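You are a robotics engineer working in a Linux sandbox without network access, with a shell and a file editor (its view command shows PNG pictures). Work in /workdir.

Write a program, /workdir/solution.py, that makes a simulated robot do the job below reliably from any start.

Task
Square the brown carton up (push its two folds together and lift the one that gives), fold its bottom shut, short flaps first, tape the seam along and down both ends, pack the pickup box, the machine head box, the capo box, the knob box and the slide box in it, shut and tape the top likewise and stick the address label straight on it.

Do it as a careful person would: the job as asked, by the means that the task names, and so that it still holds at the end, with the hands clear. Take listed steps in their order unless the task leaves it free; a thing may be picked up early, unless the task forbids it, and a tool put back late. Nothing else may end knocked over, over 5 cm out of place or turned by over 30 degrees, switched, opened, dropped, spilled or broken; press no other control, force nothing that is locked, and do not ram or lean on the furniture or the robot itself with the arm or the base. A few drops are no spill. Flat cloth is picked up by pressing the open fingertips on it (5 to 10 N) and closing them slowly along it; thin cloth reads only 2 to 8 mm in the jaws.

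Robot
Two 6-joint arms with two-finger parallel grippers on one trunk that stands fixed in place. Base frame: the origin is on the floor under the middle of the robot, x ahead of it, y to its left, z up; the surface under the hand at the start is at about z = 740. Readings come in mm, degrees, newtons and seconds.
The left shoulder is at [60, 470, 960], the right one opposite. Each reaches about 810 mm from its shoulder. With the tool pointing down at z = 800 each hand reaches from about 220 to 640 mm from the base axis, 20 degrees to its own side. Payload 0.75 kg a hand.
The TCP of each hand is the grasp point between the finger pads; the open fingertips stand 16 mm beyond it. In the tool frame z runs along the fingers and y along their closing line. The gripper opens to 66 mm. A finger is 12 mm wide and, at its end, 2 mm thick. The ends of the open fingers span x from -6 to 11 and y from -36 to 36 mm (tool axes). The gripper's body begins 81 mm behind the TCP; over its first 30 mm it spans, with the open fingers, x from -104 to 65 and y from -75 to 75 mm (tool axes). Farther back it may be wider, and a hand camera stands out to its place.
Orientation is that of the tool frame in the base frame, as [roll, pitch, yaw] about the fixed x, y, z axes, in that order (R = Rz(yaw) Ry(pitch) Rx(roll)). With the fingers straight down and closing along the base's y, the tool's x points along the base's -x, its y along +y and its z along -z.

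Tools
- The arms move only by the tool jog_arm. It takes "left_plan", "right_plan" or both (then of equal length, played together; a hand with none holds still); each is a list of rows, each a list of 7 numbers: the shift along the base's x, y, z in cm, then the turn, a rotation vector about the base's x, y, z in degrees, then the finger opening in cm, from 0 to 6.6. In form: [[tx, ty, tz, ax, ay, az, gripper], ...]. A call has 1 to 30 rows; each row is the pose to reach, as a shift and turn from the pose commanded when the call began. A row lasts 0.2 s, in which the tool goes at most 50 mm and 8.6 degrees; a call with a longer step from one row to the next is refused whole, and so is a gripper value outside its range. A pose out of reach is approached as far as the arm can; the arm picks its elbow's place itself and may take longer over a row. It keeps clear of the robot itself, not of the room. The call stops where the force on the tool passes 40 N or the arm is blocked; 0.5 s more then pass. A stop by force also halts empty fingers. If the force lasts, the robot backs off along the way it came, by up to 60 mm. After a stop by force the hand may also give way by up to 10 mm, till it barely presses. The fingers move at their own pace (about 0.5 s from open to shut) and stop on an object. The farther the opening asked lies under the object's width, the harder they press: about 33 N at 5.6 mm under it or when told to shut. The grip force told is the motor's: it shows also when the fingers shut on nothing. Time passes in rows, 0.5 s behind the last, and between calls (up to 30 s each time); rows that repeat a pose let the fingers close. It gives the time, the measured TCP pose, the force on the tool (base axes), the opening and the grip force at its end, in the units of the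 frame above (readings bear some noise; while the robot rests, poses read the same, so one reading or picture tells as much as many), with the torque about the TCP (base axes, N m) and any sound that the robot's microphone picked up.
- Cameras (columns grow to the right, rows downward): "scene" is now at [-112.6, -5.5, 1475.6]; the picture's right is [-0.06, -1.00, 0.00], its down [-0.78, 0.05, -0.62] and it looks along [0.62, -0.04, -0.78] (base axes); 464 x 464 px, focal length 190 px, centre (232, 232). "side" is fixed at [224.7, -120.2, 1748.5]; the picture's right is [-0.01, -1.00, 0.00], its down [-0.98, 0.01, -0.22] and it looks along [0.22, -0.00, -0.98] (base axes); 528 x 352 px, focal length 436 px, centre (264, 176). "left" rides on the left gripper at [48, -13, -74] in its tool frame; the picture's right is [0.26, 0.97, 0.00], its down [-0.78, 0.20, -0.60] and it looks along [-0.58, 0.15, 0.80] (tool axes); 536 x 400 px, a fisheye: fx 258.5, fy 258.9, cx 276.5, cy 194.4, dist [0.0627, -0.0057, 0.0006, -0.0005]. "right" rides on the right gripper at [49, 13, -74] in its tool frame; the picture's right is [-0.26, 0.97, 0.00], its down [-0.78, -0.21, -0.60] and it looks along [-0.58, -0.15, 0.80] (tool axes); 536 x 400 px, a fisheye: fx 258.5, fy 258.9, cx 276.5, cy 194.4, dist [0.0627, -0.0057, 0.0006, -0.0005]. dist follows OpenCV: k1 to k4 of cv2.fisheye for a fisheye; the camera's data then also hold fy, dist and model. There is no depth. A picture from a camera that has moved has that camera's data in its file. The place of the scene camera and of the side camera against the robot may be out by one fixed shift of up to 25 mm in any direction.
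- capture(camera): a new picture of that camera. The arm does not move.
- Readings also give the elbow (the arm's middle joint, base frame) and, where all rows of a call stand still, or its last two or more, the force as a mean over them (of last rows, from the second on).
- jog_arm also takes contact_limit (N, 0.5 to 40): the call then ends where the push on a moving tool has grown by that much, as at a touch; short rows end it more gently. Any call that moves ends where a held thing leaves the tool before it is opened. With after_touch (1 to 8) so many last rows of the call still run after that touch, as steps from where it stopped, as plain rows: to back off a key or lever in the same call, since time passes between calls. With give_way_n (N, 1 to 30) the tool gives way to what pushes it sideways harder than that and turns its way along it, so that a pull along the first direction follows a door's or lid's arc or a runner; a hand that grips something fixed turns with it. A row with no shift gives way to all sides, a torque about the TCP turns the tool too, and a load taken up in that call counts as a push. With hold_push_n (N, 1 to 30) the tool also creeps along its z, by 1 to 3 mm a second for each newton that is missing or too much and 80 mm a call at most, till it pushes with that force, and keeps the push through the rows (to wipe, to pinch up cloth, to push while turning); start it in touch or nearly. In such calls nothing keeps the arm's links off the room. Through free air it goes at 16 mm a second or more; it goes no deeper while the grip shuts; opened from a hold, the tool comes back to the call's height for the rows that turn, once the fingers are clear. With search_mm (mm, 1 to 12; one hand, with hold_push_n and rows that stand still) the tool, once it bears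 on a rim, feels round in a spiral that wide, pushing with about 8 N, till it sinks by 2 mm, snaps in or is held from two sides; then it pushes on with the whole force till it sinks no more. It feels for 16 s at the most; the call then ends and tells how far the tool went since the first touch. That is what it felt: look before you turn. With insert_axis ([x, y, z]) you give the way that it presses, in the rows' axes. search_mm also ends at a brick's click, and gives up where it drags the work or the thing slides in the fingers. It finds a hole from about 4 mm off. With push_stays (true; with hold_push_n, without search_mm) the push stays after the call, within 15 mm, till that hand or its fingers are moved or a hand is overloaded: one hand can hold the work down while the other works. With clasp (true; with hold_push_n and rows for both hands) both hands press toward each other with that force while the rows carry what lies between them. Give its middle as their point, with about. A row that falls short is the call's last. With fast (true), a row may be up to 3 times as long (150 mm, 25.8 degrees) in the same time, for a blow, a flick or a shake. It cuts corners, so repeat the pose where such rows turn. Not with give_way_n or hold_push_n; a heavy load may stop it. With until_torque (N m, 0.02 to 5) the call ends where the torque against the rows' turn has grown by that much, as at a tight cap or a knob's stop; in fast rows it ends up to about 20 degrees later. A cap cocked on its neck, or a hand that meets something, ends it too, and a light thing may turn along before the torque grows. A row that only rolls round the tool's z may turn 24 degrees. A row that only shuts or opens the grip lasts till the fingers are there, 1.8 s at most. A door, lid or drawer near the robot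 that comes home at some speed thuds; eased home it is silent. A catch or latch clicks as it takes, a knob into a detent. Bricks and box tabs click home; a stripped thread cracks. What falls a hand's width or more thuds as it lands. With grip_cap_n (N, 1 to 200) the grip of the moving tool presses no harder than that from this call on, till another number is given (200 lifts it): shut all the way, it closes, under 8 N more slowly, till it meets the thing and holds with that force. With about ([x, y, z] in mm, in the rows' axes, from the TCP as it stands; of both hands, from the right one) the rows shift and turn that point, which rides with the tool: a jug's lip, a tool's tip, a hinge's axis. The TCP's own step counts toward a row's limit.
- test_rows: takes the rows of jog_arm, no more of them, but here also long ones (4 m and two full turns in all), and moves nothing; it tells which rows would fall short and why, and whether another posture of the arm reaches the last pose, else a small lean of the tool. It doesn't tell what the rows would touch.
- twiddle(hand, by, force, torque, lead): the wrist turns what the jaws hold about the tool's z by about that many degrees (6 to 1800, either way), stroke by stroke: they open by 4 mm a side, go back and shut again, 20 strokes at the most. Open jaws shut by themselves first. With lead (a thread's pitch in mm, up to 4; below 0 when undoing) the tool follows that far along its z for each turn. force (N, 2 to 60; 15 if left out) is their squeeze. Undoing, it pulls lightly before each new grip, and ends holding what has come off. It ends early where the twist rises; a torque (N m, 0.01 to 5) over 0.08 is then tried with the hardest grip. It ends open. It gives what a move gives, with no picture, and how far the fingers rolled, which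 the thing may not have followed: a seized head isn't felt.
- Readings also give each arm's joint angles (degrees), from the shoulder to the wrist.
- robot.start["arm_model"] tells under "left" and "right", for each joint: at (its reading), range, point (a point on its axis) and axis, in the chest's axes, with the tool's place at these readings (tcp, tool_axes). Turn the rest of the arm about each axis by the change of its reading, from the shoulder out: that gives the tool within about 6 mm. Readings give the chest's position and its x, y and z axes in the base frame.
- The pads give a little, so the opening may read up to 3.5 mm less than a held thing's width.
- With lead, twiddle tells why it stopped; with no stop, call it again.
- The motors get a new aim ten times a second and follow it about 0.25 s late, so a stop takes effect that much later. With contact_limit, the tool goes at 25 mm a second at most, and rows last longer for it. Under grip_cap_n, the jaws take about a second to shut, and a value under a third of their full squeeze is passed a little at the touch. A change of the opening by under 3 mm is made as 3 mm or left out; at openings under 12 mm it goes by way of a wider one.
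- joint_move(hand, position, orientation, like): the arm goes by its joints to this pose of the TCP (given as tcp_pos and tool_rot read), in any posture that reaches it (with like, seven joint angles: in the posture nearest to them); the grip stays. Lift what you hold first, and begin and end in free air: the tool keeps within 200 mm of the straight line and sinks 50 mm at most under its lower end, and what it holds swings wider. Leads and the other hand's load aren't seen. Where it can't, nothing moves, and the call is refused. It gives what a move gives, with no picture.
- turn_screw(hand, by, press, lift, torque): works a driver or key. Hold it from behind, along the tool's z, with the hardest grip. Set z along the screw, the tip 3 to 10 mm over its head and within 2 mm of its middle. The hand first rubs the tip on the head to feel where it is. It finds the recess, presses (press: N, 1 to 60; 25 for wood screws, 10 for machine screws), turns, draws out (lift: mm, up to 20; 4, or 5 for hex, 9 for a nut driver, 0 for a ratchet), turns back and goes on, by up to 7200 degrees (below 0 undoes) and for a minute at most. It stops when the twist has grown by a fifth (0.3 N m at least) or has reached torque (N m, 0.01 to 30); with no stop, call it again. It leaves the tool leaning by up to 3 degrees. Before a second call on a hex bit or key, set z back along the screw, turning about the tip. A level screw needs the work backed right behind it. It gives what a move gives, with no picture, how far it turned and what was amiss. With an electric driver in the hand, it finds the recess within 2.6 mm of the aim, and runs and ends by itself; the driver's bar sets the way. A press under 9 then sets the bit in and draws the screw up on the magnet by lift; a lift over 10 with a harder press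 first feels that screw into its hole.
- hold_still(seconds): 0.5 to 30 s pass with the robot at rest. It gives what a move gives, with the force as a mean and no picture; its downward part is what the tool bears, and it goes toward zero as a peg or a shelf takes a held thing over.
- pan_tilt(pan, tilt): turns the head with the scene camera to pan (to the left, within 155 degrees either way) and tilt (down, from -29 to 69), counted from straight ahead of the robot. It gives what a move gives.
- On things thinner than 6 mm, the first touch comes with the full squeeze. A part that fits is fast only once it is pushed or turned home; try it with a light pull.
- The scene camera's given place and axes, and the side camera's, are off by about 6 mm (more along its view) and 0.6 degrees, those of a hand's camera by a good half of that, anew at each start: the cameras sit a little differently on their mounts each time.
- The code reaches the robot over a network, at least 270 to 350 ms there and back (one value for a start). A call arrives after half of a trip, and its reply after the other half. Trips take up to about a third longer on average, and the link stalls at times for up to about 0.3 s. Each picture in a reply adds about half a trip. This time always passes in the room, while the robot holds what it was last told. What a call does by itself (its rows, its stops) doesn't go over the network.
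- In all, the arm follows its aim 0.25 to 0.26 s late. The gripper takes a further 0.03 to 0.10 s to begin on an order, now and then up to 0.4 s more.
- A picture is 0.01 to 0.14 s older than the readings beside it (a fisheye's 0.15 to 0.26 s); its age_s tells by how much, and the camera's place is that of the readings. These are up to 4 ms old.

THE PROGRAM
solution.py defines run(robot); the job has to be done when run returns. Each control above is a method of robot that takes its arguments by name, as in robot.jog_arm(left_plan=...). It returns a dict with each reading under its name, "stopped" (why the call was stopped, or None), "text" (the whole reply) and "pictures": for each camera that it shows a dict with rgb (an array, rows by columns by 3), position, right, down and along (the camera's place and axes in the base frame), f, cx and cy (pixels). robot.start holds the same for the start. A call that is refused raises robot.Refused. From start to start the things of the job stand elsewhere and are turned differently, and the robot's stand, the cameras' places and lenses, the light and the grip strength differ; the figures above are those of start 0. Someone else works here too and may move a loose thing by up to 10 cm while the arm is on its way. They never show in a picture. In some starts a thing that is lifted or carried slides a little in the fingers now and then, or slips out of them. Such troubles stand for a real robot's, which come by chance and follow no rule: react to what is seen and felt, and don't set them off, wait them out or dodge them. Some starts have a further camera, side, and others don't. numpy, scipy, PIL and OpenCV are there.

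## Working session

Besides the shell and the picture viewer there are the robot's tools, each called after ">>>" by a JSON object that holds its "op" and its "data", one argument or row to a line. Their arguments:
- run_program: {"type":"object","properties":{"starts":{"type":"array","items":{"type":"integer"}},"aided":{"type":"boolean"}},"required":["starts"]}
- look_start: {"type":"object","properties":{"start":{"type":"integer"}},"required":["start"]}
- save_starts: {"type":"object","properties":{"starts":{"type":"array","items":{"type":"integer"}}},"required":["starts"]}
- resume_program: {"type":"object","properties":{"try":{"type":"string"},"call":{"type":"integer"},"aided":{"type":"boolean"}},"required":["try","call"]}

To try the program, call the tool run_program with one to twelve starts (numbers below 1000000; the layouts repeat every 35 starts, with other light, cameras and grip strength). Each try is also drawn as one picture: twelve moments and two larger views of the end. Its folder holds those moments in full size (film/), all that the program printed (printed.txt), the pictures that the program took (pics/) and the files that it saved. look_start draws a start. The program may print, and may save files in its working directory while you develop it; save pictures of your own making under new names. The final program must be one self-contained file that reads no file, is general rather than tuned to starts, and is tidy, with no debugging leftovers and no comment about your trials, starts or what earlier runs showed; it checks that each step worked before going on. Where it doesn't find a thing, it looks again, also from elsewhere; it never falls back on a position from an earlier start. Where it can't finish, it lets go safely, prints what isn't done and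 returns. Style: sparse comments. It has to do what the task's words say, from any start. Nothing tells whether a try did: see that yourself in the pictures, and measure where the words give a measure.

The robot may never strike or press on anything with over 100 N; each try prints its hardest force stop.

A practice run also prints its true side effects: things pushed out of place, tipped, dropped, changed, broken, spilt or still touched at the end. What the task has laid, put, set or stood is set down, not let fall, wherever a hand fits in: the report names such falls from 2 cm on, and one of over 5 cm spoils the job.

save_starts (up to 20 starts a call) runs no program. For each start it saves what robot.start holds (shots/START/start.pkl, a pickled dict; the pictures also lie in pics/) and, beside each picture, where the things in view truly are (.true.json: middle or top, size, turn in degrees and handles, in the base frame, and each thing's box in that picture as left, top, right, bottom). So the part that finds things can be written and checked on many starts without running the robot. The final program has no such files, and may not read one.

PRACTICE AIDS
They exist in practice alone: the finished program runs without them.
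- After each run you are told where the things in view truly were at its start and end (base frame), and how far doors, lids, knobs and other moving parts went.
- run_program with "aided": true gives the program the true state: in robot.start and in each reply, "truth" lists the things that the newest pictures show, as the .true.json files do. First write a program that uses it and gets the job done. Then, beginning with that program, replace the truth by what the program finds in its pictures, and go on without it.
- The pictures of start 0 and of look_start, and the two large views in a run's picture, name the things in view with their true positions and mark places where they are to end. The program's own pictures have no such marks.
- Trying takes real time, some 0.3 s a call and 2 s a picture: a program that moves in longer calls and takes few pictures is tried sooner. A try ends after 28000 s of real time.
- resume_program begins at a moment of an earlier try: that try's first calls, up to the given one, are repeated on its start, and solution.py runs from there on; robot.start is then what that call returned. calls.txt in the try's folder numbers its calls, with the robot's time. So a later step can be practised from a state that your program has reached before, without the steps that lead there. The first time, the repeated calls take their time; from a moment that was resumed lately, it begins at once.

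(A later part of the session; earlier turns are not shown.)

```bash
cd /workdir/dev; sed -n 1,330p job.py
```

```text
# ---------------------------------------------------------------- the job

GUN_BALLS = np.array([(*ROLL, 62), (*ROLLER, 30), (90, -30, 0, 35), (-130, -18, 0, 20)], float)
ON_SIDE = Pose((0, HIGH / 2 - 64, WIDE + 2))
ALONG_FINGERS = np.array([(0, 0, 16), (0, 0, -60)], float)
STACKS = (("machine head box", "capo box", "knob box"), ("pickup box", "slide box"))


class Job:
    def __init__(self, robot):
        self.rig = Rig(robot)
        self.left, self.right = self.rig.arms
        self.room, self.eyes = self.rig.room, Eyes(self.rig)
        self.hold = self.first_hold = self.gun_home = self.sticker = self.work = self.lying = self.flat = None
        self.packed, self.claims, self.barred, self.awkward, self.skimming = {}, {}, [], False, -2.5

    @property
    def carton(self):
        return self.eyes.carton

    def steps(self):
        return [("find the things", self.eyes.survey), ("make room", self.make_room), ("square the carton up", self.square),
                ("stand it bottom up", self.upend), ("fold the bottom shut", self.fold_shut), ("tape the bottom", self.tape),
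                ("turn it on its side", self.turn_on_side), ("stand it upright", self.upend), ("spread the flaps", self.spread),
                ("pack the boxes", self.pack), ("fold the top shut", self.fold_shut), ("tape the top", self.tape),
                ("stick the label on", self.label)]

    def do(self, step):
        self.retry(lambda _: step() or True, 3, "a move keeps failing")

    def let_go(self):
        """Set down what the hands hold, and take them away."""
        failures = (Trouble, self.rig.robot.Refused)
        with suppress(*failures):
            self.retry(self.return_gun, 2, "the tape gun isn't put back")
        for arm in self.rig.arms:
            with suppress(*failures):
                if arm.load:
                    self.rig.move({arm: arm.aim - EZ * (arm.aim.p[2] - TABLE - 15)}, step=5, contact_limit=10)
            arm.bear()
            self.rig.fingers(arm, max(30, min(66, arm.width + 20)))
        with suppress(*failures):
            self.draw_back()
            self.eyes.stand_back()

    # -- small means

    def retry(self, action, times, failure):
        """Repeat an action till it tells that its aim is reached."""
        for attempt in range(times):
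            try:
                if action(attempt):
                    return
            except Mishap as mishap:
                print("trying again:", mishap)
                log('MISHAP', mishap)
                self.awkward = isinstance(mishap, Awkward)
                self.draw_back()
        raise Trouble(failure)

    def draw_back(self):
        for arm in self.rig.arms:
            back, up = -arm.aim.R[:, 2] * 35, EZ * 65
            for shifts in ((back, back + up), (back + up,), (up,), (back,)):
                way = [arm.aim + shift for shift in shifts]
                if arm.aim.p[2] < 1020 and arm.follow(dense([arm.aim, *way])):
                    with suppress(Mishap):
                        self.rig.move({arm: way}, step=12)
                    break

    def together(self, ways, **options):
        """Both hands through their legs at once, whatever the legs' lengths."""
        count = max(map(len, ways.values()))
        self.rig.move({arm: [way[min(k, len(way) - 1)] for k in range(count)] for arm, way in ways.items()}, **options)

    def feel(self, poses, push):
        """Go down from some poses till each hand bears with some force on what lies there. Gives the further shifts."""
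        idle, shifts = {arm: arm.force[2] for arm in poses}, {arm: np.zeros(3) for arm in poses}
        for _ in range(4 if DRY else 8):
            lacking = {arm: push - (arm.force[2] - idle[arm]) for arm in poses if arm.force[2] - idle[arm] < push - 2}
            if not lacking:
                break
            for arm in lacking:
                shifts[arm] = shifts[arm] - EZ * np.clip(lacking[arm] / 2.5, 2, 4)
            self.rig.move({arm: poses[arm] + shifts[arm] for arm in lacking})
        return shifts

    def bear_on(self, arm, deepest, push):
        """Go on toward a pose in steps, till the hand bears down with some force."""
        for k, pose in enumerate(dense([arm.aim, deepest], 4)[1:]):
            # At first the joints' friction adds to the reading.
            if arm.force[2] < push or k < 2 and np.linalg.norm(arm.force) < push + 6:
                self.rig.move({arm: pose})

    def heard(self):
        return re.findall(r"rip|snap", " ".join(self.rig.sounds))

    # -- the small boxes

    def outline(self, pose, size, ends=0.0, sides=0.0):
        """Points all over a box's top, with margins."""
        return pose @ np.array([(x * (size[0] / 2 + ends), y * (size[1] / 2 + sides), size[2] / 2 - 8)
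                                for x in np.linspace(-1, 1, 5) for y in np.linspace(-1, 1, 4)])

    def spots(self, name, centre, claimed=False):
        """Free places for a box on the table, the nearest to a point first."""
        size, free = self.eyes.sizes[name], self.eyes.free & ~np.asarray(claimed)
        blocks = [block for other, block in self.room.items() if other not in ("table", "stand", name)]
        fingers = [(box, V(36, self.eyes.sizes[other][1] + 44, 80)) for other, box in self.eyes.boxes.items() if other != name]
        gaps, clear = gauge(blocks), gauge(blocks + fingers)
        grid = GRID[::3, ::3][ndimage.binary_erosion(free, iterations=5)[::3, ::3]] + EZ * (TABLE + size[2] / 2)
        grid = grid[(clear(dots(grid)) > size[1] / 2) & (grid[:, 0] < 620)]
        for point in sorted(grid, key=lambda p: np.linalg.norm(p[:2] - centre)):
            for spot in (place(*point, yaw) for yaw in range(0, 360, 30)):
                outline = self.outline(spot, size, 6, 6)
                if (charted(free, outline[None]).all() and clear(dots(outline)).min() > 3
                        and gaps(dots(self.outline(spot, size, -20, 20))).min() > 3):
                    yield spot

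    def reachable(self, arm, tool, name, limit=28, ignore=(), height=85):
        return bool(arm.postures(tool)) and self.rig.rate(arm, [tool + EZ * height, tool], ("table", name, *ignore))[0] < limit

    def pickable(self, name, arm, box=None, limit=28, packing=False):
        """The holds by which an arm can take a box, those with room for the fingers first."""
        box, size = box or self.eyes.boxes[name], self.eyes.sizes[name]
        gaps = self.room.gauge(("table", name))
        rooms = [(gaps(finger_balls(box @ hold, min(66, size[1] + 24))).min(), hold) for hold in box_holds(size, packing)]
        for room, hold in sorted(rooms, key=lambda pair: (pair[0] < 3, pair[0] < 7)):
            tool = box @ hold
            barred = any(np.linalg.norm(tool @ ALONG_FINGERS - points, axis=1).max() < 7 for points in self.barred)
            if room > -4 and not barred and self.reachable(arm, tool, name, limit):
                yield hold

    def pick(self, name, arm, hold):
        """Grip a box. False where it lies otherwise than was thought."""
        size, box, rig = self.eyes.sizes[name], self.eyes.boxes[name], self.rig
        rig.begin(arm, [[[box @ hold + EZ * 85, box @ hold]]], min(66, size[1] + 24), ("table", name))
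        for height, slack in ((32, 25), (0, 7)):
            rig.settle(arm)
            # A hold stays barred if the hand doesn't get there.
            self.barred.append(box @ hold @ ALONG_FINGERS)
            seen = self.eyes.look_at_box(name, arm) or (box if height else None)
            if seen is None or max(seen.gap(box)) > slack or np.any(self.eyes.sizes[name] != size):
                self.draw_back()
                return False
            box = seen
            rig.move({arm: box @ hold + EZ * height}, step=16 if height else 8)
            self.barred.pop()
        if DRY: globals()["HELD"] = size[1]
        if not size[1] - 7 < rig.fingers(arm, 0) < size[1] + 6:
            rig.fingers(arm, 66)
            raise Mishap(f"the {name} isn't gripped")
        note(self, 'gripped ' + name, arm)
        del self.room[name]
        middle = hold.inv() @ (V(-1, 0, 1)[:, None] * EX * (size[0] - size[1]) / 2)
        arm.bear(0.1, np.column_stack([middle, [size[1] * 0.65] * 3]))
        return True

    def set_down(self, name, arm, hold, goal, ignore=()):
        rig, tool = self.rig, goal() @ hold
        above = 968 - tool.p[2] if ignore else 70
        rig.begin(arm, [[[tool + EZ * above, tool + EZ * 20]]], None, ("table", *BOXES, *ignore))
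        rig.settle(arm)
        hold = self.eyes.box_in_hand(name, arm, hold)
        tool = goal(arm) @ hold
        rig.move({arm: [tool + EZ * above, tool + EZ * 22]}, step=12)
        rig.settle(arm)
        note(self, 'over', arm)
        rig.move({arm: tool - EZ * 2}, step=5)
        note(self, 'down', arm)
        if arm.now.p[2] > tool.p[2] + 14:
            raise Mishap(f"the {name} doesn't go down")
        self.eyes.put_box(name, arm.now @ hold.inv())
        arm.bear()
        rig.fingers(arm, min(66, self.eyes.sizes[name][1] + 16))
        with suppress(Mishap):
            rig.move({arm: tool + EZ * above}, step=15)

    def carry(self, name, arm, hold, goal, ignore=()):
        """Take a box and set it down where goal() tells, or else back where it was. Tells whether it got there."""
        if not self.pick(name, arm, hold):
            return False
        size, origin = self.eyes.sizes[name], self.eyes.boxes[name]
        for attempt in range(5):
            try:
                self.rig.move({arm: arm.aim + EZ * max(0, (845 if attempt == 0 else 968) - arm.aim.p[2])}, step=16)
                self.set_down(name, arm, hold, *((goal, ignore) if attempt < 3 else (lambda *_: origin,)))
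                return attempt < 3
            except Mishap as mishap:
                print("trying again:", mishap)
                log('CARRY', mishap, arm.width)
                if self.rig.fingers(arm, 0) < size[1] - 9:
                    arm.bear()
                    self.eyes.put_box(name, arm.now @ hold.inv())
                    raise Mishap(f"the {name} has slipped out") from None
        raise Trouble(f"the {name} can't be set down")

    def relocate(self, name, centre, claimed=False, suits=None):
        """Move a box to a free place on the table with whichever arm can."""
        suits = suits or (lambda spot: any(self.pickable(name, self.left, spot, 16)))
        for arm in self.rig.arms:
            holds = list(islice(self.pickable(name, arm), 6))
            for spot in islice(self.spots(name, centre, claimed), 400) if holds else ():
                hold = next((hold for hold in holds if self.reachable(arm, spot @ hold, name, 22)), None)
                if hold and suits(spot):
                    log('relocate', name, arm.name, self.eyes.boxes[name].p, spot.p, spot.yaw)
                    self.eyes.stand_back(self.rig.other(arm))
                    self.carry(name, arm, hold, lambda *_: spot)
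                    return True
        return False

    def rake(self, name):
        """Draw a box nearer that neither hand can take, clear of the other boxes if that can be done."""
        box, size, rig, ignore = self.eyes.boxes[name], self.eyes.sizes[name], self.rig, ("table", name)
        for shoved, swerve, hook, arm in product(((), BOXES), (0, 30, -30, 55, -55), (True, False), rig.arms):
            out = Rz(swerve) @ unit((box.p - arm.shoulder) * V(1, 1, 0))
            ahead = self.outline(box - out * 55, size)
            if self.room.gauge((*ignore, *shoved))(dots(ahead)).min() < 0 or not charted(self.eyes.top, ahead[None] - EX * 25).all():
                continue
            plan = rig.choose(arm, rake_plans(arm, box, size, hook, out), ignore)[1]
            if plan:
                log('rake', name, arm.name, swerve, hook, len(shoved))
                self.eyes.stand_back(rig.other(arm))
                rig.begin(arm, [plan], 66, ignore)
                seen = self.eyes.look_at_box(name, arm)
                if seen and seen.gap(box)[0] < 12:
                    near, down, pull, leave = rig.begin(arm, rake_plans(arm, seen, size, hook, out), 0, ignore)
                    rig.move({arm: near[1]})
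                    rig.settle(arm)
                    rig.move({arm: down[0] + EZ * (0 if hook else 12)}, step=6)
                    deeper = np.zeros(3) if hook else self.feel({arm: arm.aim}, 9)[arm] + EZ * 12
                    note(self, 'raking', arm)
                    rig.move({arm: [pull[0] + deeper] + leave}, step=6)
                    self.eyes.put_box(name, seen - out * 48)
                return True
        return False

    def clear(self, views=None):
        """Bring the boxes off the parts of the table that are claimed, and within the left hand's reach."""
        claimed = np.any(list(self.claims.values()), axis=0)
        covered = lambda name: charted(claimed, self.outline(self.eyes.boxes[name], self.eyes.sizes[name])[None]).sum()

        def step(attempt):
            self.eyes.look_at_boxes(None if attempt else views)
            far = [name for name in self.eyes.boxes if "flat" in self.claims and not any(self.pickable(name, self.left))]
            names = sorted((name for name in self.eyes.boxes if covered(name) or name in far), key=covered)
            log('in the way', names, [(n, self.eyes.boxes[n].p, round(self.eyes.boxes[n].yaw)) for n in far])
            return not (any(self.relocate(name, V(380, 260), claimed) for name in names)
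                        or any(self.relocate(name, V(300, 20)) for name in far)
                        or any(self.rake(name) for name in far))
        self.retry(step, 24, "the boxes are in the carton's way")

    # -- making room

    def site(self, name, spots, sweep, tasks):
        """Claim the best of some places for a stage of the work. The places come as (cost, pose);
        sweep(pose) gives the points that the carton passes, tasks(pose) what the arms are to do."""
        ignore = ("table", "carton", *BOXES)
        gaps, best = self.room.gauge(ignore + ("stand",)), (np.inf, None, None)
        for cost, spot in sorted(spots, key=lambda pair: pair[0]):
            if cost >= best[0]:
                break
            shapes = [dots(sweep(spot))]
            gap = gaps(shapes[0]).min()
            cost += max(0, 30 - gap) + 5 * max(0, 14 - gap)
            for arm, plans in tasks(spot):
                if cost < best[0]:
                    more, _, path = self.rig.choose(arm, plans, ignore)
                    cost += more
                    shapes += [np.vstack([arm.balls(q) for q in path])] if path else []
            best = min(best, (cost, spot, shapes), key=lambda b: b[0])
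        if best[1] is None:
            raise Trouble("there is no room to work on the carton")
        log('site', name, round(best[0]), best[1].p, round(best[1].yaw), round(gaps(best[2][0]).min()))
        ring = np.array([Rz(a) @ EX for a in range(0, 360, 30)])
        low = [balls[balls[:, 2] - balls[:, 3] < TABLE + 52] for balls in best[2]]
        self.claims[name] = np.any([patch((balls[:, None, :3] + ring * (balls[:, None, 3:] + 20)).reshape(-1, 3))
                                    for balls in low if len(balls)], axis=0)
        return best[1]

    def lay_out(self):
        """Choose where the carton is to stand, to lie on its side and to be opened."""
        left, right, now = self.left, self.right, self.carton.frame

        def standing(spot):
            low, high = spot + EZ * UPRIGHT, spot + EZ * BOTTOM_UP
            yield from ((left, short_flap_plans(rim)) for rim in (low, high))
            yield from ((left, near_flap_plans(low, -18)), (left, span_plans(low)), (left, steady_plans(low)))
            yield from ((right, far_flap_plans(low, -18)), (right, wedge_plans(low)))
            yield from ((arm, spread_plans(arm, low, 0)) for arm in (left, right))
        self.work = self.site("standing", around(WORK, (0, -12), (0, -15, -30), (0, -5)),
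                              lambda spot: Carton(spot + EZ * UPRIGHT, True, 90, (0, 0, -30, -30), True).sweep([spot, spot]), standing)

        shut = Carton(self.work + EZ * BOTTOM_UP, True, 90, [90] * 4)
        upright, turning = self.work + EZ * UPRIGHT, lambda spot: (shut.frame - EZ * 64, spot @ ON_SIDE, 90)
        self.lying = self.site(
            "lying", around(place(452, -170, TABLE, -66), (0, -15, -30), (0, -15, -30, -45, -60), (0, 7, 14)),
            lambda spot: np.vstack([shut.sweep(clasp_way(*turning(spot))),
                                    Carton(spot, floored=True).sweep(swing_way(Carton(spot, floored=True), upright))]),
            lambda spot: [(arm, clasp_plans(arm, *turning(spot))) for arm in (left, right)]
            + [(right, swing_plans(Carton(spot, floored=True), upright))])

        corners = cuboid((408, 264, 0))[0] + EX * WIDE
        moved = lambda spot: np.linalg.norm(spot @ corners - now @ corners, axis=1).mean()
        spots = [place(x, y, TABLE, yaw) for x in range(350, 451, 20) for y in range(-310, 21, 15)
                 for yaw in {np.clip(now.yaw, -100, -76), -104, -96, -88, -76}]
        self.flat = self.site(
            "flat", [(0, now)] + [(4 + moved(spot) / 12, spot) for spot in spots],
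            lambda spot: np.vstack([self.carton.sweep([now, spot], spot is not now),
                                    Carton(spot).sweep(swing_way(Carton(spot), shut.frame))]),
            lambda spot: [(left, stop_plans(spot)), (right, prise_plans(spot, 44)), (left, crease_plans(spot)),
                          (right, swing_plans(Carton(spot, skew=86), shut.frame))]
            + [(left, drag_plans(left, now.toward(spot, 0.5), spot, (-70, -108)))] * int(now.gap(spot)[1] > 5))

    def make_room(self):
        self.eyes.look_at_carton()
        self.lay_out()
        self.clear()

        def step(attempt):
            now = self.find_carton().frame
            gap, twist = now.gap(self.flat)
            if gap < 12 + 3 * attempt and twist < 5 + attempt:
                return True
            self.drag(now, self.flat, twist > 4 + attempt)
        self.retry(step, 7, "the flat carton doesn't slide")

    def drag(self, start, goal, turning):
```

```bash
cd /workdir/dev; sed -n 330,900p job.py
```

```text
    def drag(self, start, goal, turning):
        rig, ignore = self.rig, ("table", "carton")
        goal = start.toward(goal, min(1, 35 / max(start.gap(goal)[1], 1)))
        plans = {self.left: drag_plans(self.left, start, goal, (-70, -108)), self.right: drag_plans(self.right, start, goal, (190, 150))}
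        if not turning or any(rig.choose(arm, plans[arm], ignore)[1] is None for arm in plans):
            middle = V(WIDE, 0, 0)
            goal = start + (goal @ middle - start @ middle)
            plans = {self.right: drag_plans(self.right, start, goal, [WIDE])}
        legs = {arm: rig.begin(arm, plans[arm], 40, ignore) for arm in plans}
        rig.move({arm: legs[arm][0] for arm in legs}, step=15)
        deeper = self.feel({arm: legs[arm][0][-1] for arm in legs}, 11)
        note(self, 'drag1', *legs)
        rig.move({arm: [pose + deeper[arm] for pose in legs[arm][1]] for arm in legs}, step=8)
        note(self, 'drag2', *legs)
        rig.move({arm: legs[arm][2] for arm in legs}, step=12)
        self.eyes.expect(frame=goal, skew=2)

    # -- squaring up

    def square(self):
        def step(attempt):
            skew = self.find_carton().skew
            if skew > 82 - max(0, attempt - 1):
                return True
            if 7 < skew < 22:
                # Half open, it would tip up whole, so it is pressed flat again.
                self.drag(self.carton.frame, self.flat, False)
            stop = self.set_stop()
            if skew < 22:
                self.prise(stop, attempt)
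            self.crease(stop)
        self.retry(step, 9, "the carton doesn't square up")

    def approach(self, arm, plans, grip):
        """Go to the start of some plans, look at the carton from there and correct the start."""
        self.rig.begin(arm, plans(self.carton), grip, ("table", "carton"))
        self.rig.settle(arm)
        return self.rig.begin(arm, plans(self.eyes.look_at_carton()), grip, ("table", "carton"))

    def skim(self, arm, near, down, ahead, height):
        """Fingers that are pressed along the table jam, so they feel for it and then go at a height over it."""
        self.rig.move({arm: near}, step=12)
        self.rig.settle(arm)
        self.rig.move({arm: down}, step=4)
        clear = EZ * (np.clip(arm.now.p[2] - down.p[2], 0, 11) + height)
        note(self, 'felt', arm)
        self.rig.move({arm: [down + clear, ahead + clear]}, step=4)

    def set_stop(self):
        near, (down, ahead), (upright,), leave = self.approach(self.left, lambda tube: stop_plans(tube.frame), 0)
        ahead = ahead if self.carton.skew < 22 else upright
        self.skim(self.left, near[1], down, ahead, 3)
        self.rig.move({self.left: ahead}, step=4)
        note(self, 'stop', self.left)
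        return upright, leave

    def prise(self, stop, attempt):
        rig, left, right = self.rig, self.left, self.right
        near, touch, lift, swing, leave = self.approach(right, lambda tube: prise_plans(tube.frame, 44 + 4 * min(attempt, 3)), 66)
        # The next time, the fingers go higher if they jam now, and else lower.
        height, self.skimming = self.skimming, min(self.skimming + 1.5, 1)
        self.skim(right, near[1], *touch, height)
        self.skimming = max(height - 2, -4.5)
        note(self, 'touch', left, right)
        rig.move({right: lift}, step=4)
        note(self, 'lifted', left, right)
        if (right.now.p - right.aim.p) @ self.carton.frame.R[:, 0] > 30:
            rig.move({right: lift[::-1] + [near[1]]}, step=10)
            raise Mishap("the fold doesn't lift")
        self.together({left: [stop[0]], right: swing}, step=8)
        note(self, 'swung', left, right)
        self.eyes.expect(skew=30)
        rig.move({right: leave + [leave[-1] + EZ * 40]}, step=10)

    def crease(self, stop):
        rig, left, right = self.rig, self.left, self.right
        near, cradle, (firm,), leave = self.approach(right, lambda tube: cradle_plans(tube.frame, tube.skew), 45)
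        if self.carton.skew < 20:
            raise Mishap("the carton has fallen flat")
        rig.move({right: near[1]}, step=12)
        rig.settle(right)
        rig.move({right: cradle}, step=6)
        note(self, 'arc', left, right)
        self.bear_on(right, firm, 19)
        note(self, 'cradled', left, right)
        rig.move({left: stop[1]}, step=10)
        self.eyes.expect(skew=90)
        near, fold, back = self.approach(left, lambda tube: crease_plans(tube.frame), 0)
        if abs(self.carton.skew - 90) < 12:
            self.bear_on(right, firm + self.carton.frame.R[:, 0] * np.clip(2.5 * (self.carton.skew - 91), -10, 10), 27)
            note(self, 'firm', right)
            rig.move({left: near + fold}, step=8)
            note(self, 'creased', left, right)
            rig.move({left: back}, step=12)
            self.eyes.expect(skew=85, flaps=(48, 0, 0, 0))
        rig.move({right: leave}, step=5)

    # -- turning it

    def swings(self, carton, goal):
        """Plans to carry the carton by a flap that keep it clear of what stands near, if there are any."""
        gaps = self.room.gauge(("table", "stand", "carton"))

        def cost(swerve):
            gap = gaps(dots(carton.sweep(swing_way(carton, goal, swerve), 2))).min()
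            return np.linalg.norm(swerve) / 6 + 2 * max(0, 20 - gap)
        swerves = sorted(map(np.array, product((0, -30), (0, -35, -70, 35), (0, 20))), key=cost)
        for limit, swerve in product((40, np.inf), swerves):
            plans = swing_plans(carton, goal, swerve)
            if self.rig.choose(self.right, plans, ("carton",), lenient=True)[0] < limit:
                log('swerve', swerve, round(cost(swerve)))
                return plans
        return None

    def swing(self, carton, goal):
        """Carry the carton by a flap till it is as a goal has it. False where the arm can't."""
        rig, arm, plans = self.rig, self.right, self.swings(carton, goal.rim)
        if not plans:
            return False
        back, (pinch,), carry, (down,), leave = rig.begin(arm, plans, 34, ("carton",))
        rig.settle(arm)
        rig.move({arm: pinch}, step=10)
        if not 0.5 < rig.fingers(arm, 0) < 7 and not DRY:
            rig.fingers(arm, 34)
            rig.move({arm: back})
            raise Mishap("the flap isn't gripped")
        arm.bear(0.1)
        try:
            rig.move({arm: carry}, step=10, swing=4)
            note(self, 'upended', arm)
            rig.move({arm: down - EZ * 2}, step=4)
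        finally:
            arm.bear()
            rig.fingers(arm, 34)
            self.eyes.expect(**vars(goal))
        rig.move({arm: leave}, step=12)
        return True

    def upend(self):
        def step(_):
            carton = self.find_carton()
            if carton.standing:
                self.claims.pop("lying" if carton.floored else "flat", None)
                return True
            rim = self.work + EZ * (UPRIGHT if carton.floored else BOTTOM_UP)
            if not self.swing(carton, carton.but(frame=rim, standing=True)):
                raise Awkward("the right arm can't stand the carton up from there")
        self.retry(step, 6, "the carton isn't stood on end")

    def clasp(self, start, end, quarter=0):
        rig = self.rig
        legs = {arm: rig.begin(arm, clasp_plans(arm, start, end, quarter), 0, ("carton",)) for arm in rig.arms}
        rig.move({arm: legs[arm][0][1] for arm in legs})
        rig.settle(*rig.arms)
        rig.move({arm: legs[arm][1] for arm in legs}, step=3)
        note(self, 'clasp0', *rig.arms)
        # Fingertips that press too hard lodge in the card, so the squeeze is set by how far the arms give.
        inward = {arm: start.R[:, 0] * arm.side for arm in legs}
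        more = (13 - sum((arm.aim.p - arm.now.p) @ inward[arm] for arm in legs)) / 2
        squeeze = {arm: Pose(arm.aim.R.T @ inward[arm] * more) for arm in legs}
        for k, size in ((1, 3), (2, 10), (3, 4)):
            rig.move({arm: [pose @ squeeze[arm] for pose in legs[arm][k]] for arm in legs}, step=size, swing=4)
            note(self, f'clasp{k}', *rig.arms)
        rig.move({arm: arm.now for arm in legs}, step=4)
        note(self, 'eased', *rig.arms)
        rig.move({arm: [pose + (arm.aim.p - legs[arm][3][0].p) for pose in legs[arm][4]] for arm in legs}, step=8)
        note(self, 'let go', *rig.arms)

    def find_carton(self):
        """Look at the carton, and set it back if it has got away from where the hands can work on it."""
        for _ in range(3):
            self.eyes.stand_back()
            views = self.eyes.see()
            carton = self.eyes.look_at_carton(views)
            if self.claims:
                self.clear(views)
            goal = self.work + EZ * (carton.frame.p[2] - TABLE) if carton.standing else self.lying if carton.floored else self.flat
            slack = (8, 3) if self.awkward else (30, 9) if carton.standing else (np.inf, np.inf)
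            self.awkward = False
            if np.all(np.less(carton.frame.gap(goal), slack)):
                break
            limp = not carton.floored and carton.flaps[:2].min() < 70
            if carton.skew < 65 and not carton.standing:
                self.drag(carton.frame, goal, carton.frame.gap(goal)[1] > 4)
            elif not (limp and self.swing(carton, carton.but(frame=goal))):
                middle = EZ * (-45 if carton.standing else WIDE)
                self.clasp(carton.frame + middle, goal + middle)
                self.eyes.expect(frame=goal)
        return carton

    def turn_on_side(self):
        def step(_):
            carton = self.find_carton()
            if not carton.standing:
                return True
            self.clasp(carton.frame - EZ * 64, self.lying @ ON_SIDE, 90)
            self.eyes.expect(frame=self.lying, standing=False, flaps=(0, 0, 0, 0), floored=True)
        self.retry(step, 6, "the carton isn't turned over")

    # -- flaps

    def spread(self):
        rig = self.rig

        def step(_):
            carton = self.find_carton()
            if carton.flaps[2:].max() < -8:
                return True
            legs = {arm: rig.begin(arm, spread_plans(arm, carton.frame, max(angle, -4)), 0, ("carton",))
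                    for arm, angle in zip(rig.arms, carton.flaps[:1:-1])}
            rig.settle(*rig.arms)
            for k in range(3):
                rig.move({arm: legs[arm][k] for arm in legs}, step=8)
                note(self, f'spread{k}', *rig.arms)
            self.eyes.expect(flaps=(0, 0, -18, -18))
        self.retry(step, 5, "the flaps don't stay open")

    def fold_shut(self):
        """The carton slides away from a flap that is being folded, so the other hand always bears on it."""
        rig, left, right = self.rig, self.left, self.right

        def step(attempt):
            near, far = self.find_carton().flaps[2:]
            if min(near, far) > 40:
                return True
            wedged = near <= 40 and far < 20
            if wedged:
                self.fold_short((95, 90, 99)[attempt % 3])
            first, second = (left, right) if wedged or near > 40 else (right, left)
            leave = self.fold_long(first)
            if wedged:
                rig.move({right: right.aim + EZ * max(0, self.carton.frame.p[2] + 112 - right.aim.p[2])}, step=12)
            if self.eyes.look_at_carton().flaps[2 if first is left else 3] < 65:
                raise Mishap("a long flap isn't down")
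            rig.move({second: self.fold_long(second)}, step=12)
            rig.move({first: leave}, step=8)
            self.eyes.expect(flaps=(90, 90, 50, 50))
        self.retry(step, 8, "the flaps don't stay folded")

    def fold_short(self, depth):
        rig, left, right, carton = self.rig, self.left, self.right, self.carton
        first = rig.begin(left, short_flap_plans(carton.frame, depth), 66, ("carton",))
        second = rig.begin(right, wedge_plans(carton.frame), 66, ("carton",))
        rig.settle(left, right)
        way = [first[1][1] + EZ * 50] * 2 + first[1][2:] if carton.flaps[0] > 25 else first[0][1:] + first[1]
        self.together({left: way, right: second[0][1:] + second[1]}, step=8)
        note(self, 'short flaps', left, right)
        rig.move({right: second[2]}, step=5)
        note(self, 'wedge', left, right)
        rig.move({left: first[2]}, step=12)
        self.eyes.expect(flaps=(90, 90, *carton.flaps[2:]))
        rig.begin(left, near_flap_plans(carton.frame, carton.flaps[2]), 66, ("carton",))
        if self.eyes.look_at_carton().flaps[:2].min() < 72:
            raise Mishap("a short flap has sprung up")

    def fold_long(self, arm):
        """Fold a long flap and bear on it. Gives the way off it."""
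        k, plans, grip = (2, near_flap_plans, 66) if arm is self.left else (3, far_flap_plans, 0)
        near, fold, leave = self.rig.begin(arm, plans(self.carton.frame, self.carton.flaps[k]), grip, ("carton",))
        self.rig.move({arm: near[1:] + fold}, step=8 if k == 2 else 6)
        note(self, 'near flap' if k == 2 else 'far flap', *self.rig.arms)
        self.eyes.expect(flaps=np.where(np.arange(4) == 5 - k, self.carton.flaps, 90))
        return leave

    # -- taping

    def fetch_gun(self):
        rig, arm, gun = self.rig, self.right, self.eyes.look_at_gun()
        plans = inside(gun.inv(), [rig.begin(arm, gun_plans(gun), 55, ("gun", "table"))])
        for slack in (25, 7):
            rig.settle(arm)
            if max(self.eyes.look_at_gun().gap(gun)) > slack:
                raise Mishap("the tape gun has moved")
            gun = self.eyes.gun
            near, grip, lift = inside(gun, plans)[0]
            rig.move({arm: near[1] if slack > 10 else grip}, step=10)
        if not 15 < rig.fingers(arm, 0) < 45 and not DRY:
            rig.fingers(arm, 55)
            raise Mishap("the tape gun isn't gripped")
        note(self, 'gun gripped', arm)
        del self.room["gun"], self.room["gun handle"]
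        gun = gun.turned(EZ * (heading(grip[0].R[:, 2]) - gun.yaw), arm.now.p)
        self.first_hold, self.gun_home = gun.inv() @ arm.now, self.gun_home or gun
        self.carry_gun(self.first_hold)
        rig.move({arm: lift}, step=10, swing=4)
        note(self, 'hoisted', arm)

    def carry_gun(self, hold):
        """Take note of how the gun lies in the hand. False where it has turned far from how it was gripped."""
        self.hold = hold
        self.right.bear(0.5, np.column_stack([hold.inv() @ GUN_BALLS[:, :3], GUN_BALLS[:, 3]]))
        return hold.gap(self.first_hold)[1] < 16

    def has_gun(self):
        if self.hold and self.right.width < 10 and not DRY:
            self.eyes.put_gun(place(*(self.right.now @ self.hold.inv()).p[:2], self.gun_home.p[2], self.gun_home.yaw))
            self.right.bear()
            self.hold = None
            self.eyes.stand_back()
        return self.hold is not None

    def return_gun(self, _=0):
        rig, arm = self.rig, self.right
        if self.gun_home is None:
            return True
        if not self.has_gun():
            self.fetch_gun()

        def plans():
            # A gun that hangs askew turns back in the fingers as the table takes it.
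            last = self.hold if self.carry_gun(self.hold) else self.first_hold
            return [[[pose @ self.hold.toward(last, k / 5) for k, pose in enumerate(way[::-1])]] for way in hoists(self.gun_home)]
        rig.begin(arm, plans(), None, ("table",))
        self.hold = self.eyes.gun_in_hand(arm, self.hold)
        down, = rig.begin(arm, plans(), None, ("table",))
        rig.settle(arm)
        rig.move({arm: down[1:]}, step=10, swing=4)
        rig.move({arm: down[-1] - EZ * 7}, step=4)
        note(self, 'gun down', arm)
        arm.bear()
        self.eyes.put_gun(self.gun_home)
        self.hold = self.gun_home = None
        rig.fingers(arm, 55)
        with suppress(Mishap):
            rig.move({arm: arm.aim + EZ * 63})
        return True

    def tape(self):
        def step(attempt):
            if attempt:
                self.fold_shut()
            try:
                self.retry(self.start_tape, 4, "the tape doesn't take")
                self.run_tape()
            except Trouble as trouble:
                print("trying again:", trouble)
                log('MISHAP', trouble)
                self.draw_back()
            self.retry(self.return_gun, 4, "the tape gun isn't put back")
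            self.eyes.stand_back()
            along, down_ends = self.eyes.seam_taped()
            if along and not down_ends and attempt >= 2:
                print("not made sure: the tape down the ends")
            return along and (down_ends or attempt >= 2)
        self.retry(step, 5, "the seam isn't taped")

    def tape_way(self):
        plans = tape_plans(self.carton.frame, self.hold)
        return next((plan for plan in plans if self.rig.rate(self.right, sum(plan, []), ("carton",), lenient=True)[0] < 60), plans[-1])

    def start_tape(self, attempt):
        """With the flaps held down, press the tape's end on the carton's wall and draw it up to the rim."""
        rig, left, right, eyes = self.rig, self.left, self.right, self.eyes
        if not self.has_gun():
            self.fetch_gun()
        for _ in range(3):
            rig.begin(right, [self.tape_way()], None, ("carton",))
            views, hold = eyes.see(), self.hold
            if not self.carry_gun(eyes.gun_in_hand(right, hold, views)) and attempt != 2:
                self.return_gun()
                raise Mishap("the tape gun has turned in the fingers")
            if max(hold.gap(self.hold)) < 4:
                break
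        eyes.look_at_carton(views)
        near, press, _ = rig.begin(left, span_plans(self.carton.frame), 66, ("carton",))
        rig.settle(left)
        rig.move({left: near[1:] + press}, step=8)
        note(self, 'span', left)
        eyes.expect(flaps=(90, 90, 90, 90))
        if eyes.look_at_carton().flaps[2:].min() < 75:
            raise Mishap("the long flaps aren't pressed down")
        near, start = self.tape_way()[:2]
        rig.move({right: near[:2]}, step=15)
        rig.settle(right)
        rig.sounds.clear()
        for harder in (0, 8):
            rig.move({right: near[2:] + [pose - self.carton.frame.R[:, 0] * harder for pose in start]}, step=4)
            note(self, 'tape', right, roller=True)
            if "rip" in self.heard() or DRY:
                return True
        rig.move({right: near[1]}, step=8)
        raise Mishap("no tape comes off the roll")

    def run_tape(self):
        """Once the tape sticks, the gun has to go on to where it cuts it."""
        rig, left, right = self.rig, self.left, self.right

        def roll(poses, step):
            for pose in poses:
                with suppress(Mishap):
                    rig.move({right: pose}, step=step, swing=step / 2)
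                note(self, 'tape', right, roller=True)
        first, *rest = self.tape_way()[2:]
        roll(first, 5)
        try:
            rig.move({left: left.aim + EZ * 70}, step=8)
            ahead = np.vstack([right.balls(q) for q in (right.follow(dense(sum(rest, [right.aim]))) or [right.q])[::3]])
            rig.begin(left, steady_plans(self.carton.frame), 22, ("carton",), ahead)
            self.eyes.look_at_carton()
            _, touch, (firm,), _ = rig.begin(left, steady_plans(self.carton.frame), 22, ("carton",), ahead)
            rig.move({left: touch}, step=6)
            self.bear_on(left, firm, 12)
            note(self, 'steady', left)
        except Mishap as mishap:
            print("going on with the carton not held:", mishap)
            self.eyes.stand_back(left)
        second, wall, off = self.tape_way()[3:]
        roll(second, 5)
        for harder in (0, 7, 14):
            down = [pose + self.carton.frame.R[:, 0] * harder for pose in wall]
            roll(down[1::-1] if harder else down[:1], 5)
            rig.sounds.clear()
            roll(down[1:], 5)
            if "rip" in self.heard() or DRY:
                break
        roll(off, 6)
        rig.move({left: left.aim + EZ * 78}, step=10)
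        self.eyes.stand_back(left)

    # -- packing

    def pack(self):
        self.claims.clear()
        for name in BOXES:
            self.retry(lambda _: self.pack_box(name), 8, f"the {name} isn't packed")

    def pack_box(self, name):
        eyes, arm = self.eyes, self.right
        eyes.look_at_boxes()
        size, side = eyes.sizes[name], int(name in STACKS[1])
        floor = sum(eyes.sizes[other][2] for other in STACKS[side] if other in self.packed)

        def goal(watcher=None):
            if watcher:
                eyes.look_at_carton()
            return self.carton.frame @ place((2 * side - 1) * (40 + min(16, size[0] / 2 - 18)), 0,
                                             6 - HIGH + floor + size[2] / 2, end + 180 * (1 - side))

        for hold in self.pickable(name, arm, packing=True):
            end = 0 if hold.p[0] < 0 else 180
            if self.reachable(arm, goal() @ hold, name, ignore=("carton",), height=180):
                self.eyes.stand_back(self.left)
                if self.carry(name, arm, hold, goal, ("carton",)):
                    self.packed[name] = eyes.boxes.pop(name)
                    del self.room[name]
                    return True
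                return False
        # The left hand brings it, or else a box that is in the way, to where the right hand can take it.
        centre = V(295, 5)
        others = sorted(set(eyes.boxes) - {name}, key=lambda other: np.linalg.norm(eyes.boxes[other].p[:2] - centre))
        hand_over = lambda limit: self.relocate(
            name, centre, suits=lambda spot: spot.p[1] < 90 and any(self.pickable(name, arm, spot, limit, True)))
        if not (hand_over(12) or any(self.relocate(other, V(380, 300)) for other in others
                                     if np.linalg.norm(eyes.boxes[other].p[:2] - centre) < 140)
                or hand_over(24) or self.rake(name)):
            raise Trouble(f"the {name} is out of reach")

    # -- the label

    def label(self):
        self.retry(self.peel, 5, "the label isn't taken")
        self.retry(self.lay, 3, "the label isn't laid on")
        self.retry(self.smooth, 3, "the label isn't pressed down")

    def plan_label(self, label):
        """Which hand is to take the label and how, and where the carton must stand for that."""
        rig, ways = self.rig, []
        for cost, work in sorted(around(self.work, (0, 35), (0, -45, -75), (0, -15)), key=lambda pair: pair[0]):
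            self.room["carton"] = Carton(work + EZ * UPRIGHT, True, 90, [90] * 4, True).block()
            for arm in rig.arms:
                spot = label_spot(work + EZ * UPRIGHT, arm)
                base = cost - 3 * arm.side + rig.choose(rig.other(arm), dab_plans(spot, (52, -50)), ("carton",))[0]
                ways += [(base + hold.gap(label_holds()[0])[0] + rig.choose(arm, [peel_plan(label, hold)], ("feeder",))[0]
                          + rig.choose(arm, [lay_plan(spot, hold)], ("carton",))[0], work, arm, hold) for hold in label_holds()]
            if min(way[0] for way in ways) < cost + 40:
                break
        self.eyes.expect()
        return min(ways, key=lambda way: way[0])[1:]

    def peel(self, attempt):
        rig, eyes = self.rig, self.eyes
        self.work, *self.sticker = self.plan_label(eyes.look_at_label())
        arm, hold = self.sticker
        self.find_carton()
        label = eyes.look_at_label()
        rig.begin(arm, [peel_plan(label, hold)], 30, ("feeder",))
        rig.settle(arm)
        near, pinch, peel = rig.begin(arm, [peel_plan(eyes.look_at_label(), hold)], 30, ("feeder",))
        rig.move({arm: near[1]}, step=10)
        rig.settle(arm)
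        rig.move({arm: pinch[0] + eyes.label.R[:, 0] * 2 * attempt}, step=8)
        rig.fingers(arm, 0)
        rig.move({arm: peel}, step=6)
        return not eyes.label_on_feeder()

    def lay(self, _):
        rig, (arm, hold) = self.rig, self.sticker
        other = rig.other(arm)
        rig.begin(arm, [lay_plan(label_spot(self.carton.frame, arm), hold)], None, ("carton",))
        self.eyes.look_at_carton()
        near, lay, leave = lay_plan(label_spot(self.carton.frame, arm), hold)
        rig.move({arm: near[1]})
        rig.settle(arm)
        rig.move({arm: lay}, step=6)
        note(self, 'laid', arm)
        near, dabs, _ = rig.begin(other, dab_plans(label_spot(self.carton.frame, arm), (46, 30, 14, 0)), 0, ("carton",))
        rig.move({other: near[1]})
        rig.settle(other)
        rig.move({other: dabs}, step=7)
        rig.fingers(arm, 14)
        rig.move({arm: leave}, step=5)
        rig.move({other: other.aim + EZ * 25})
        return True

    def smooth(self, attempt):
        rig, arm = self.rig, self.sticker[0]
        other = rig.other(arm)
        self.eyes.stand_back(*[arm, other][:attempt + 1])
        self.eyes.look_at_carton()
        near, dabs, leave = rig.begin(other, dab_plans(label_spot(self.carton.frame, arm), (-7, -17, -28, -39, -50, 7, 22, 38, 52)), 0, ("carton",))
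        rig.move({other: near[1:] + dabs + leave}, step=7)
        self.eyes.stand_back()
        return self.eyes.label_on_carton(label_spot(self.carton.frame, arm))
```

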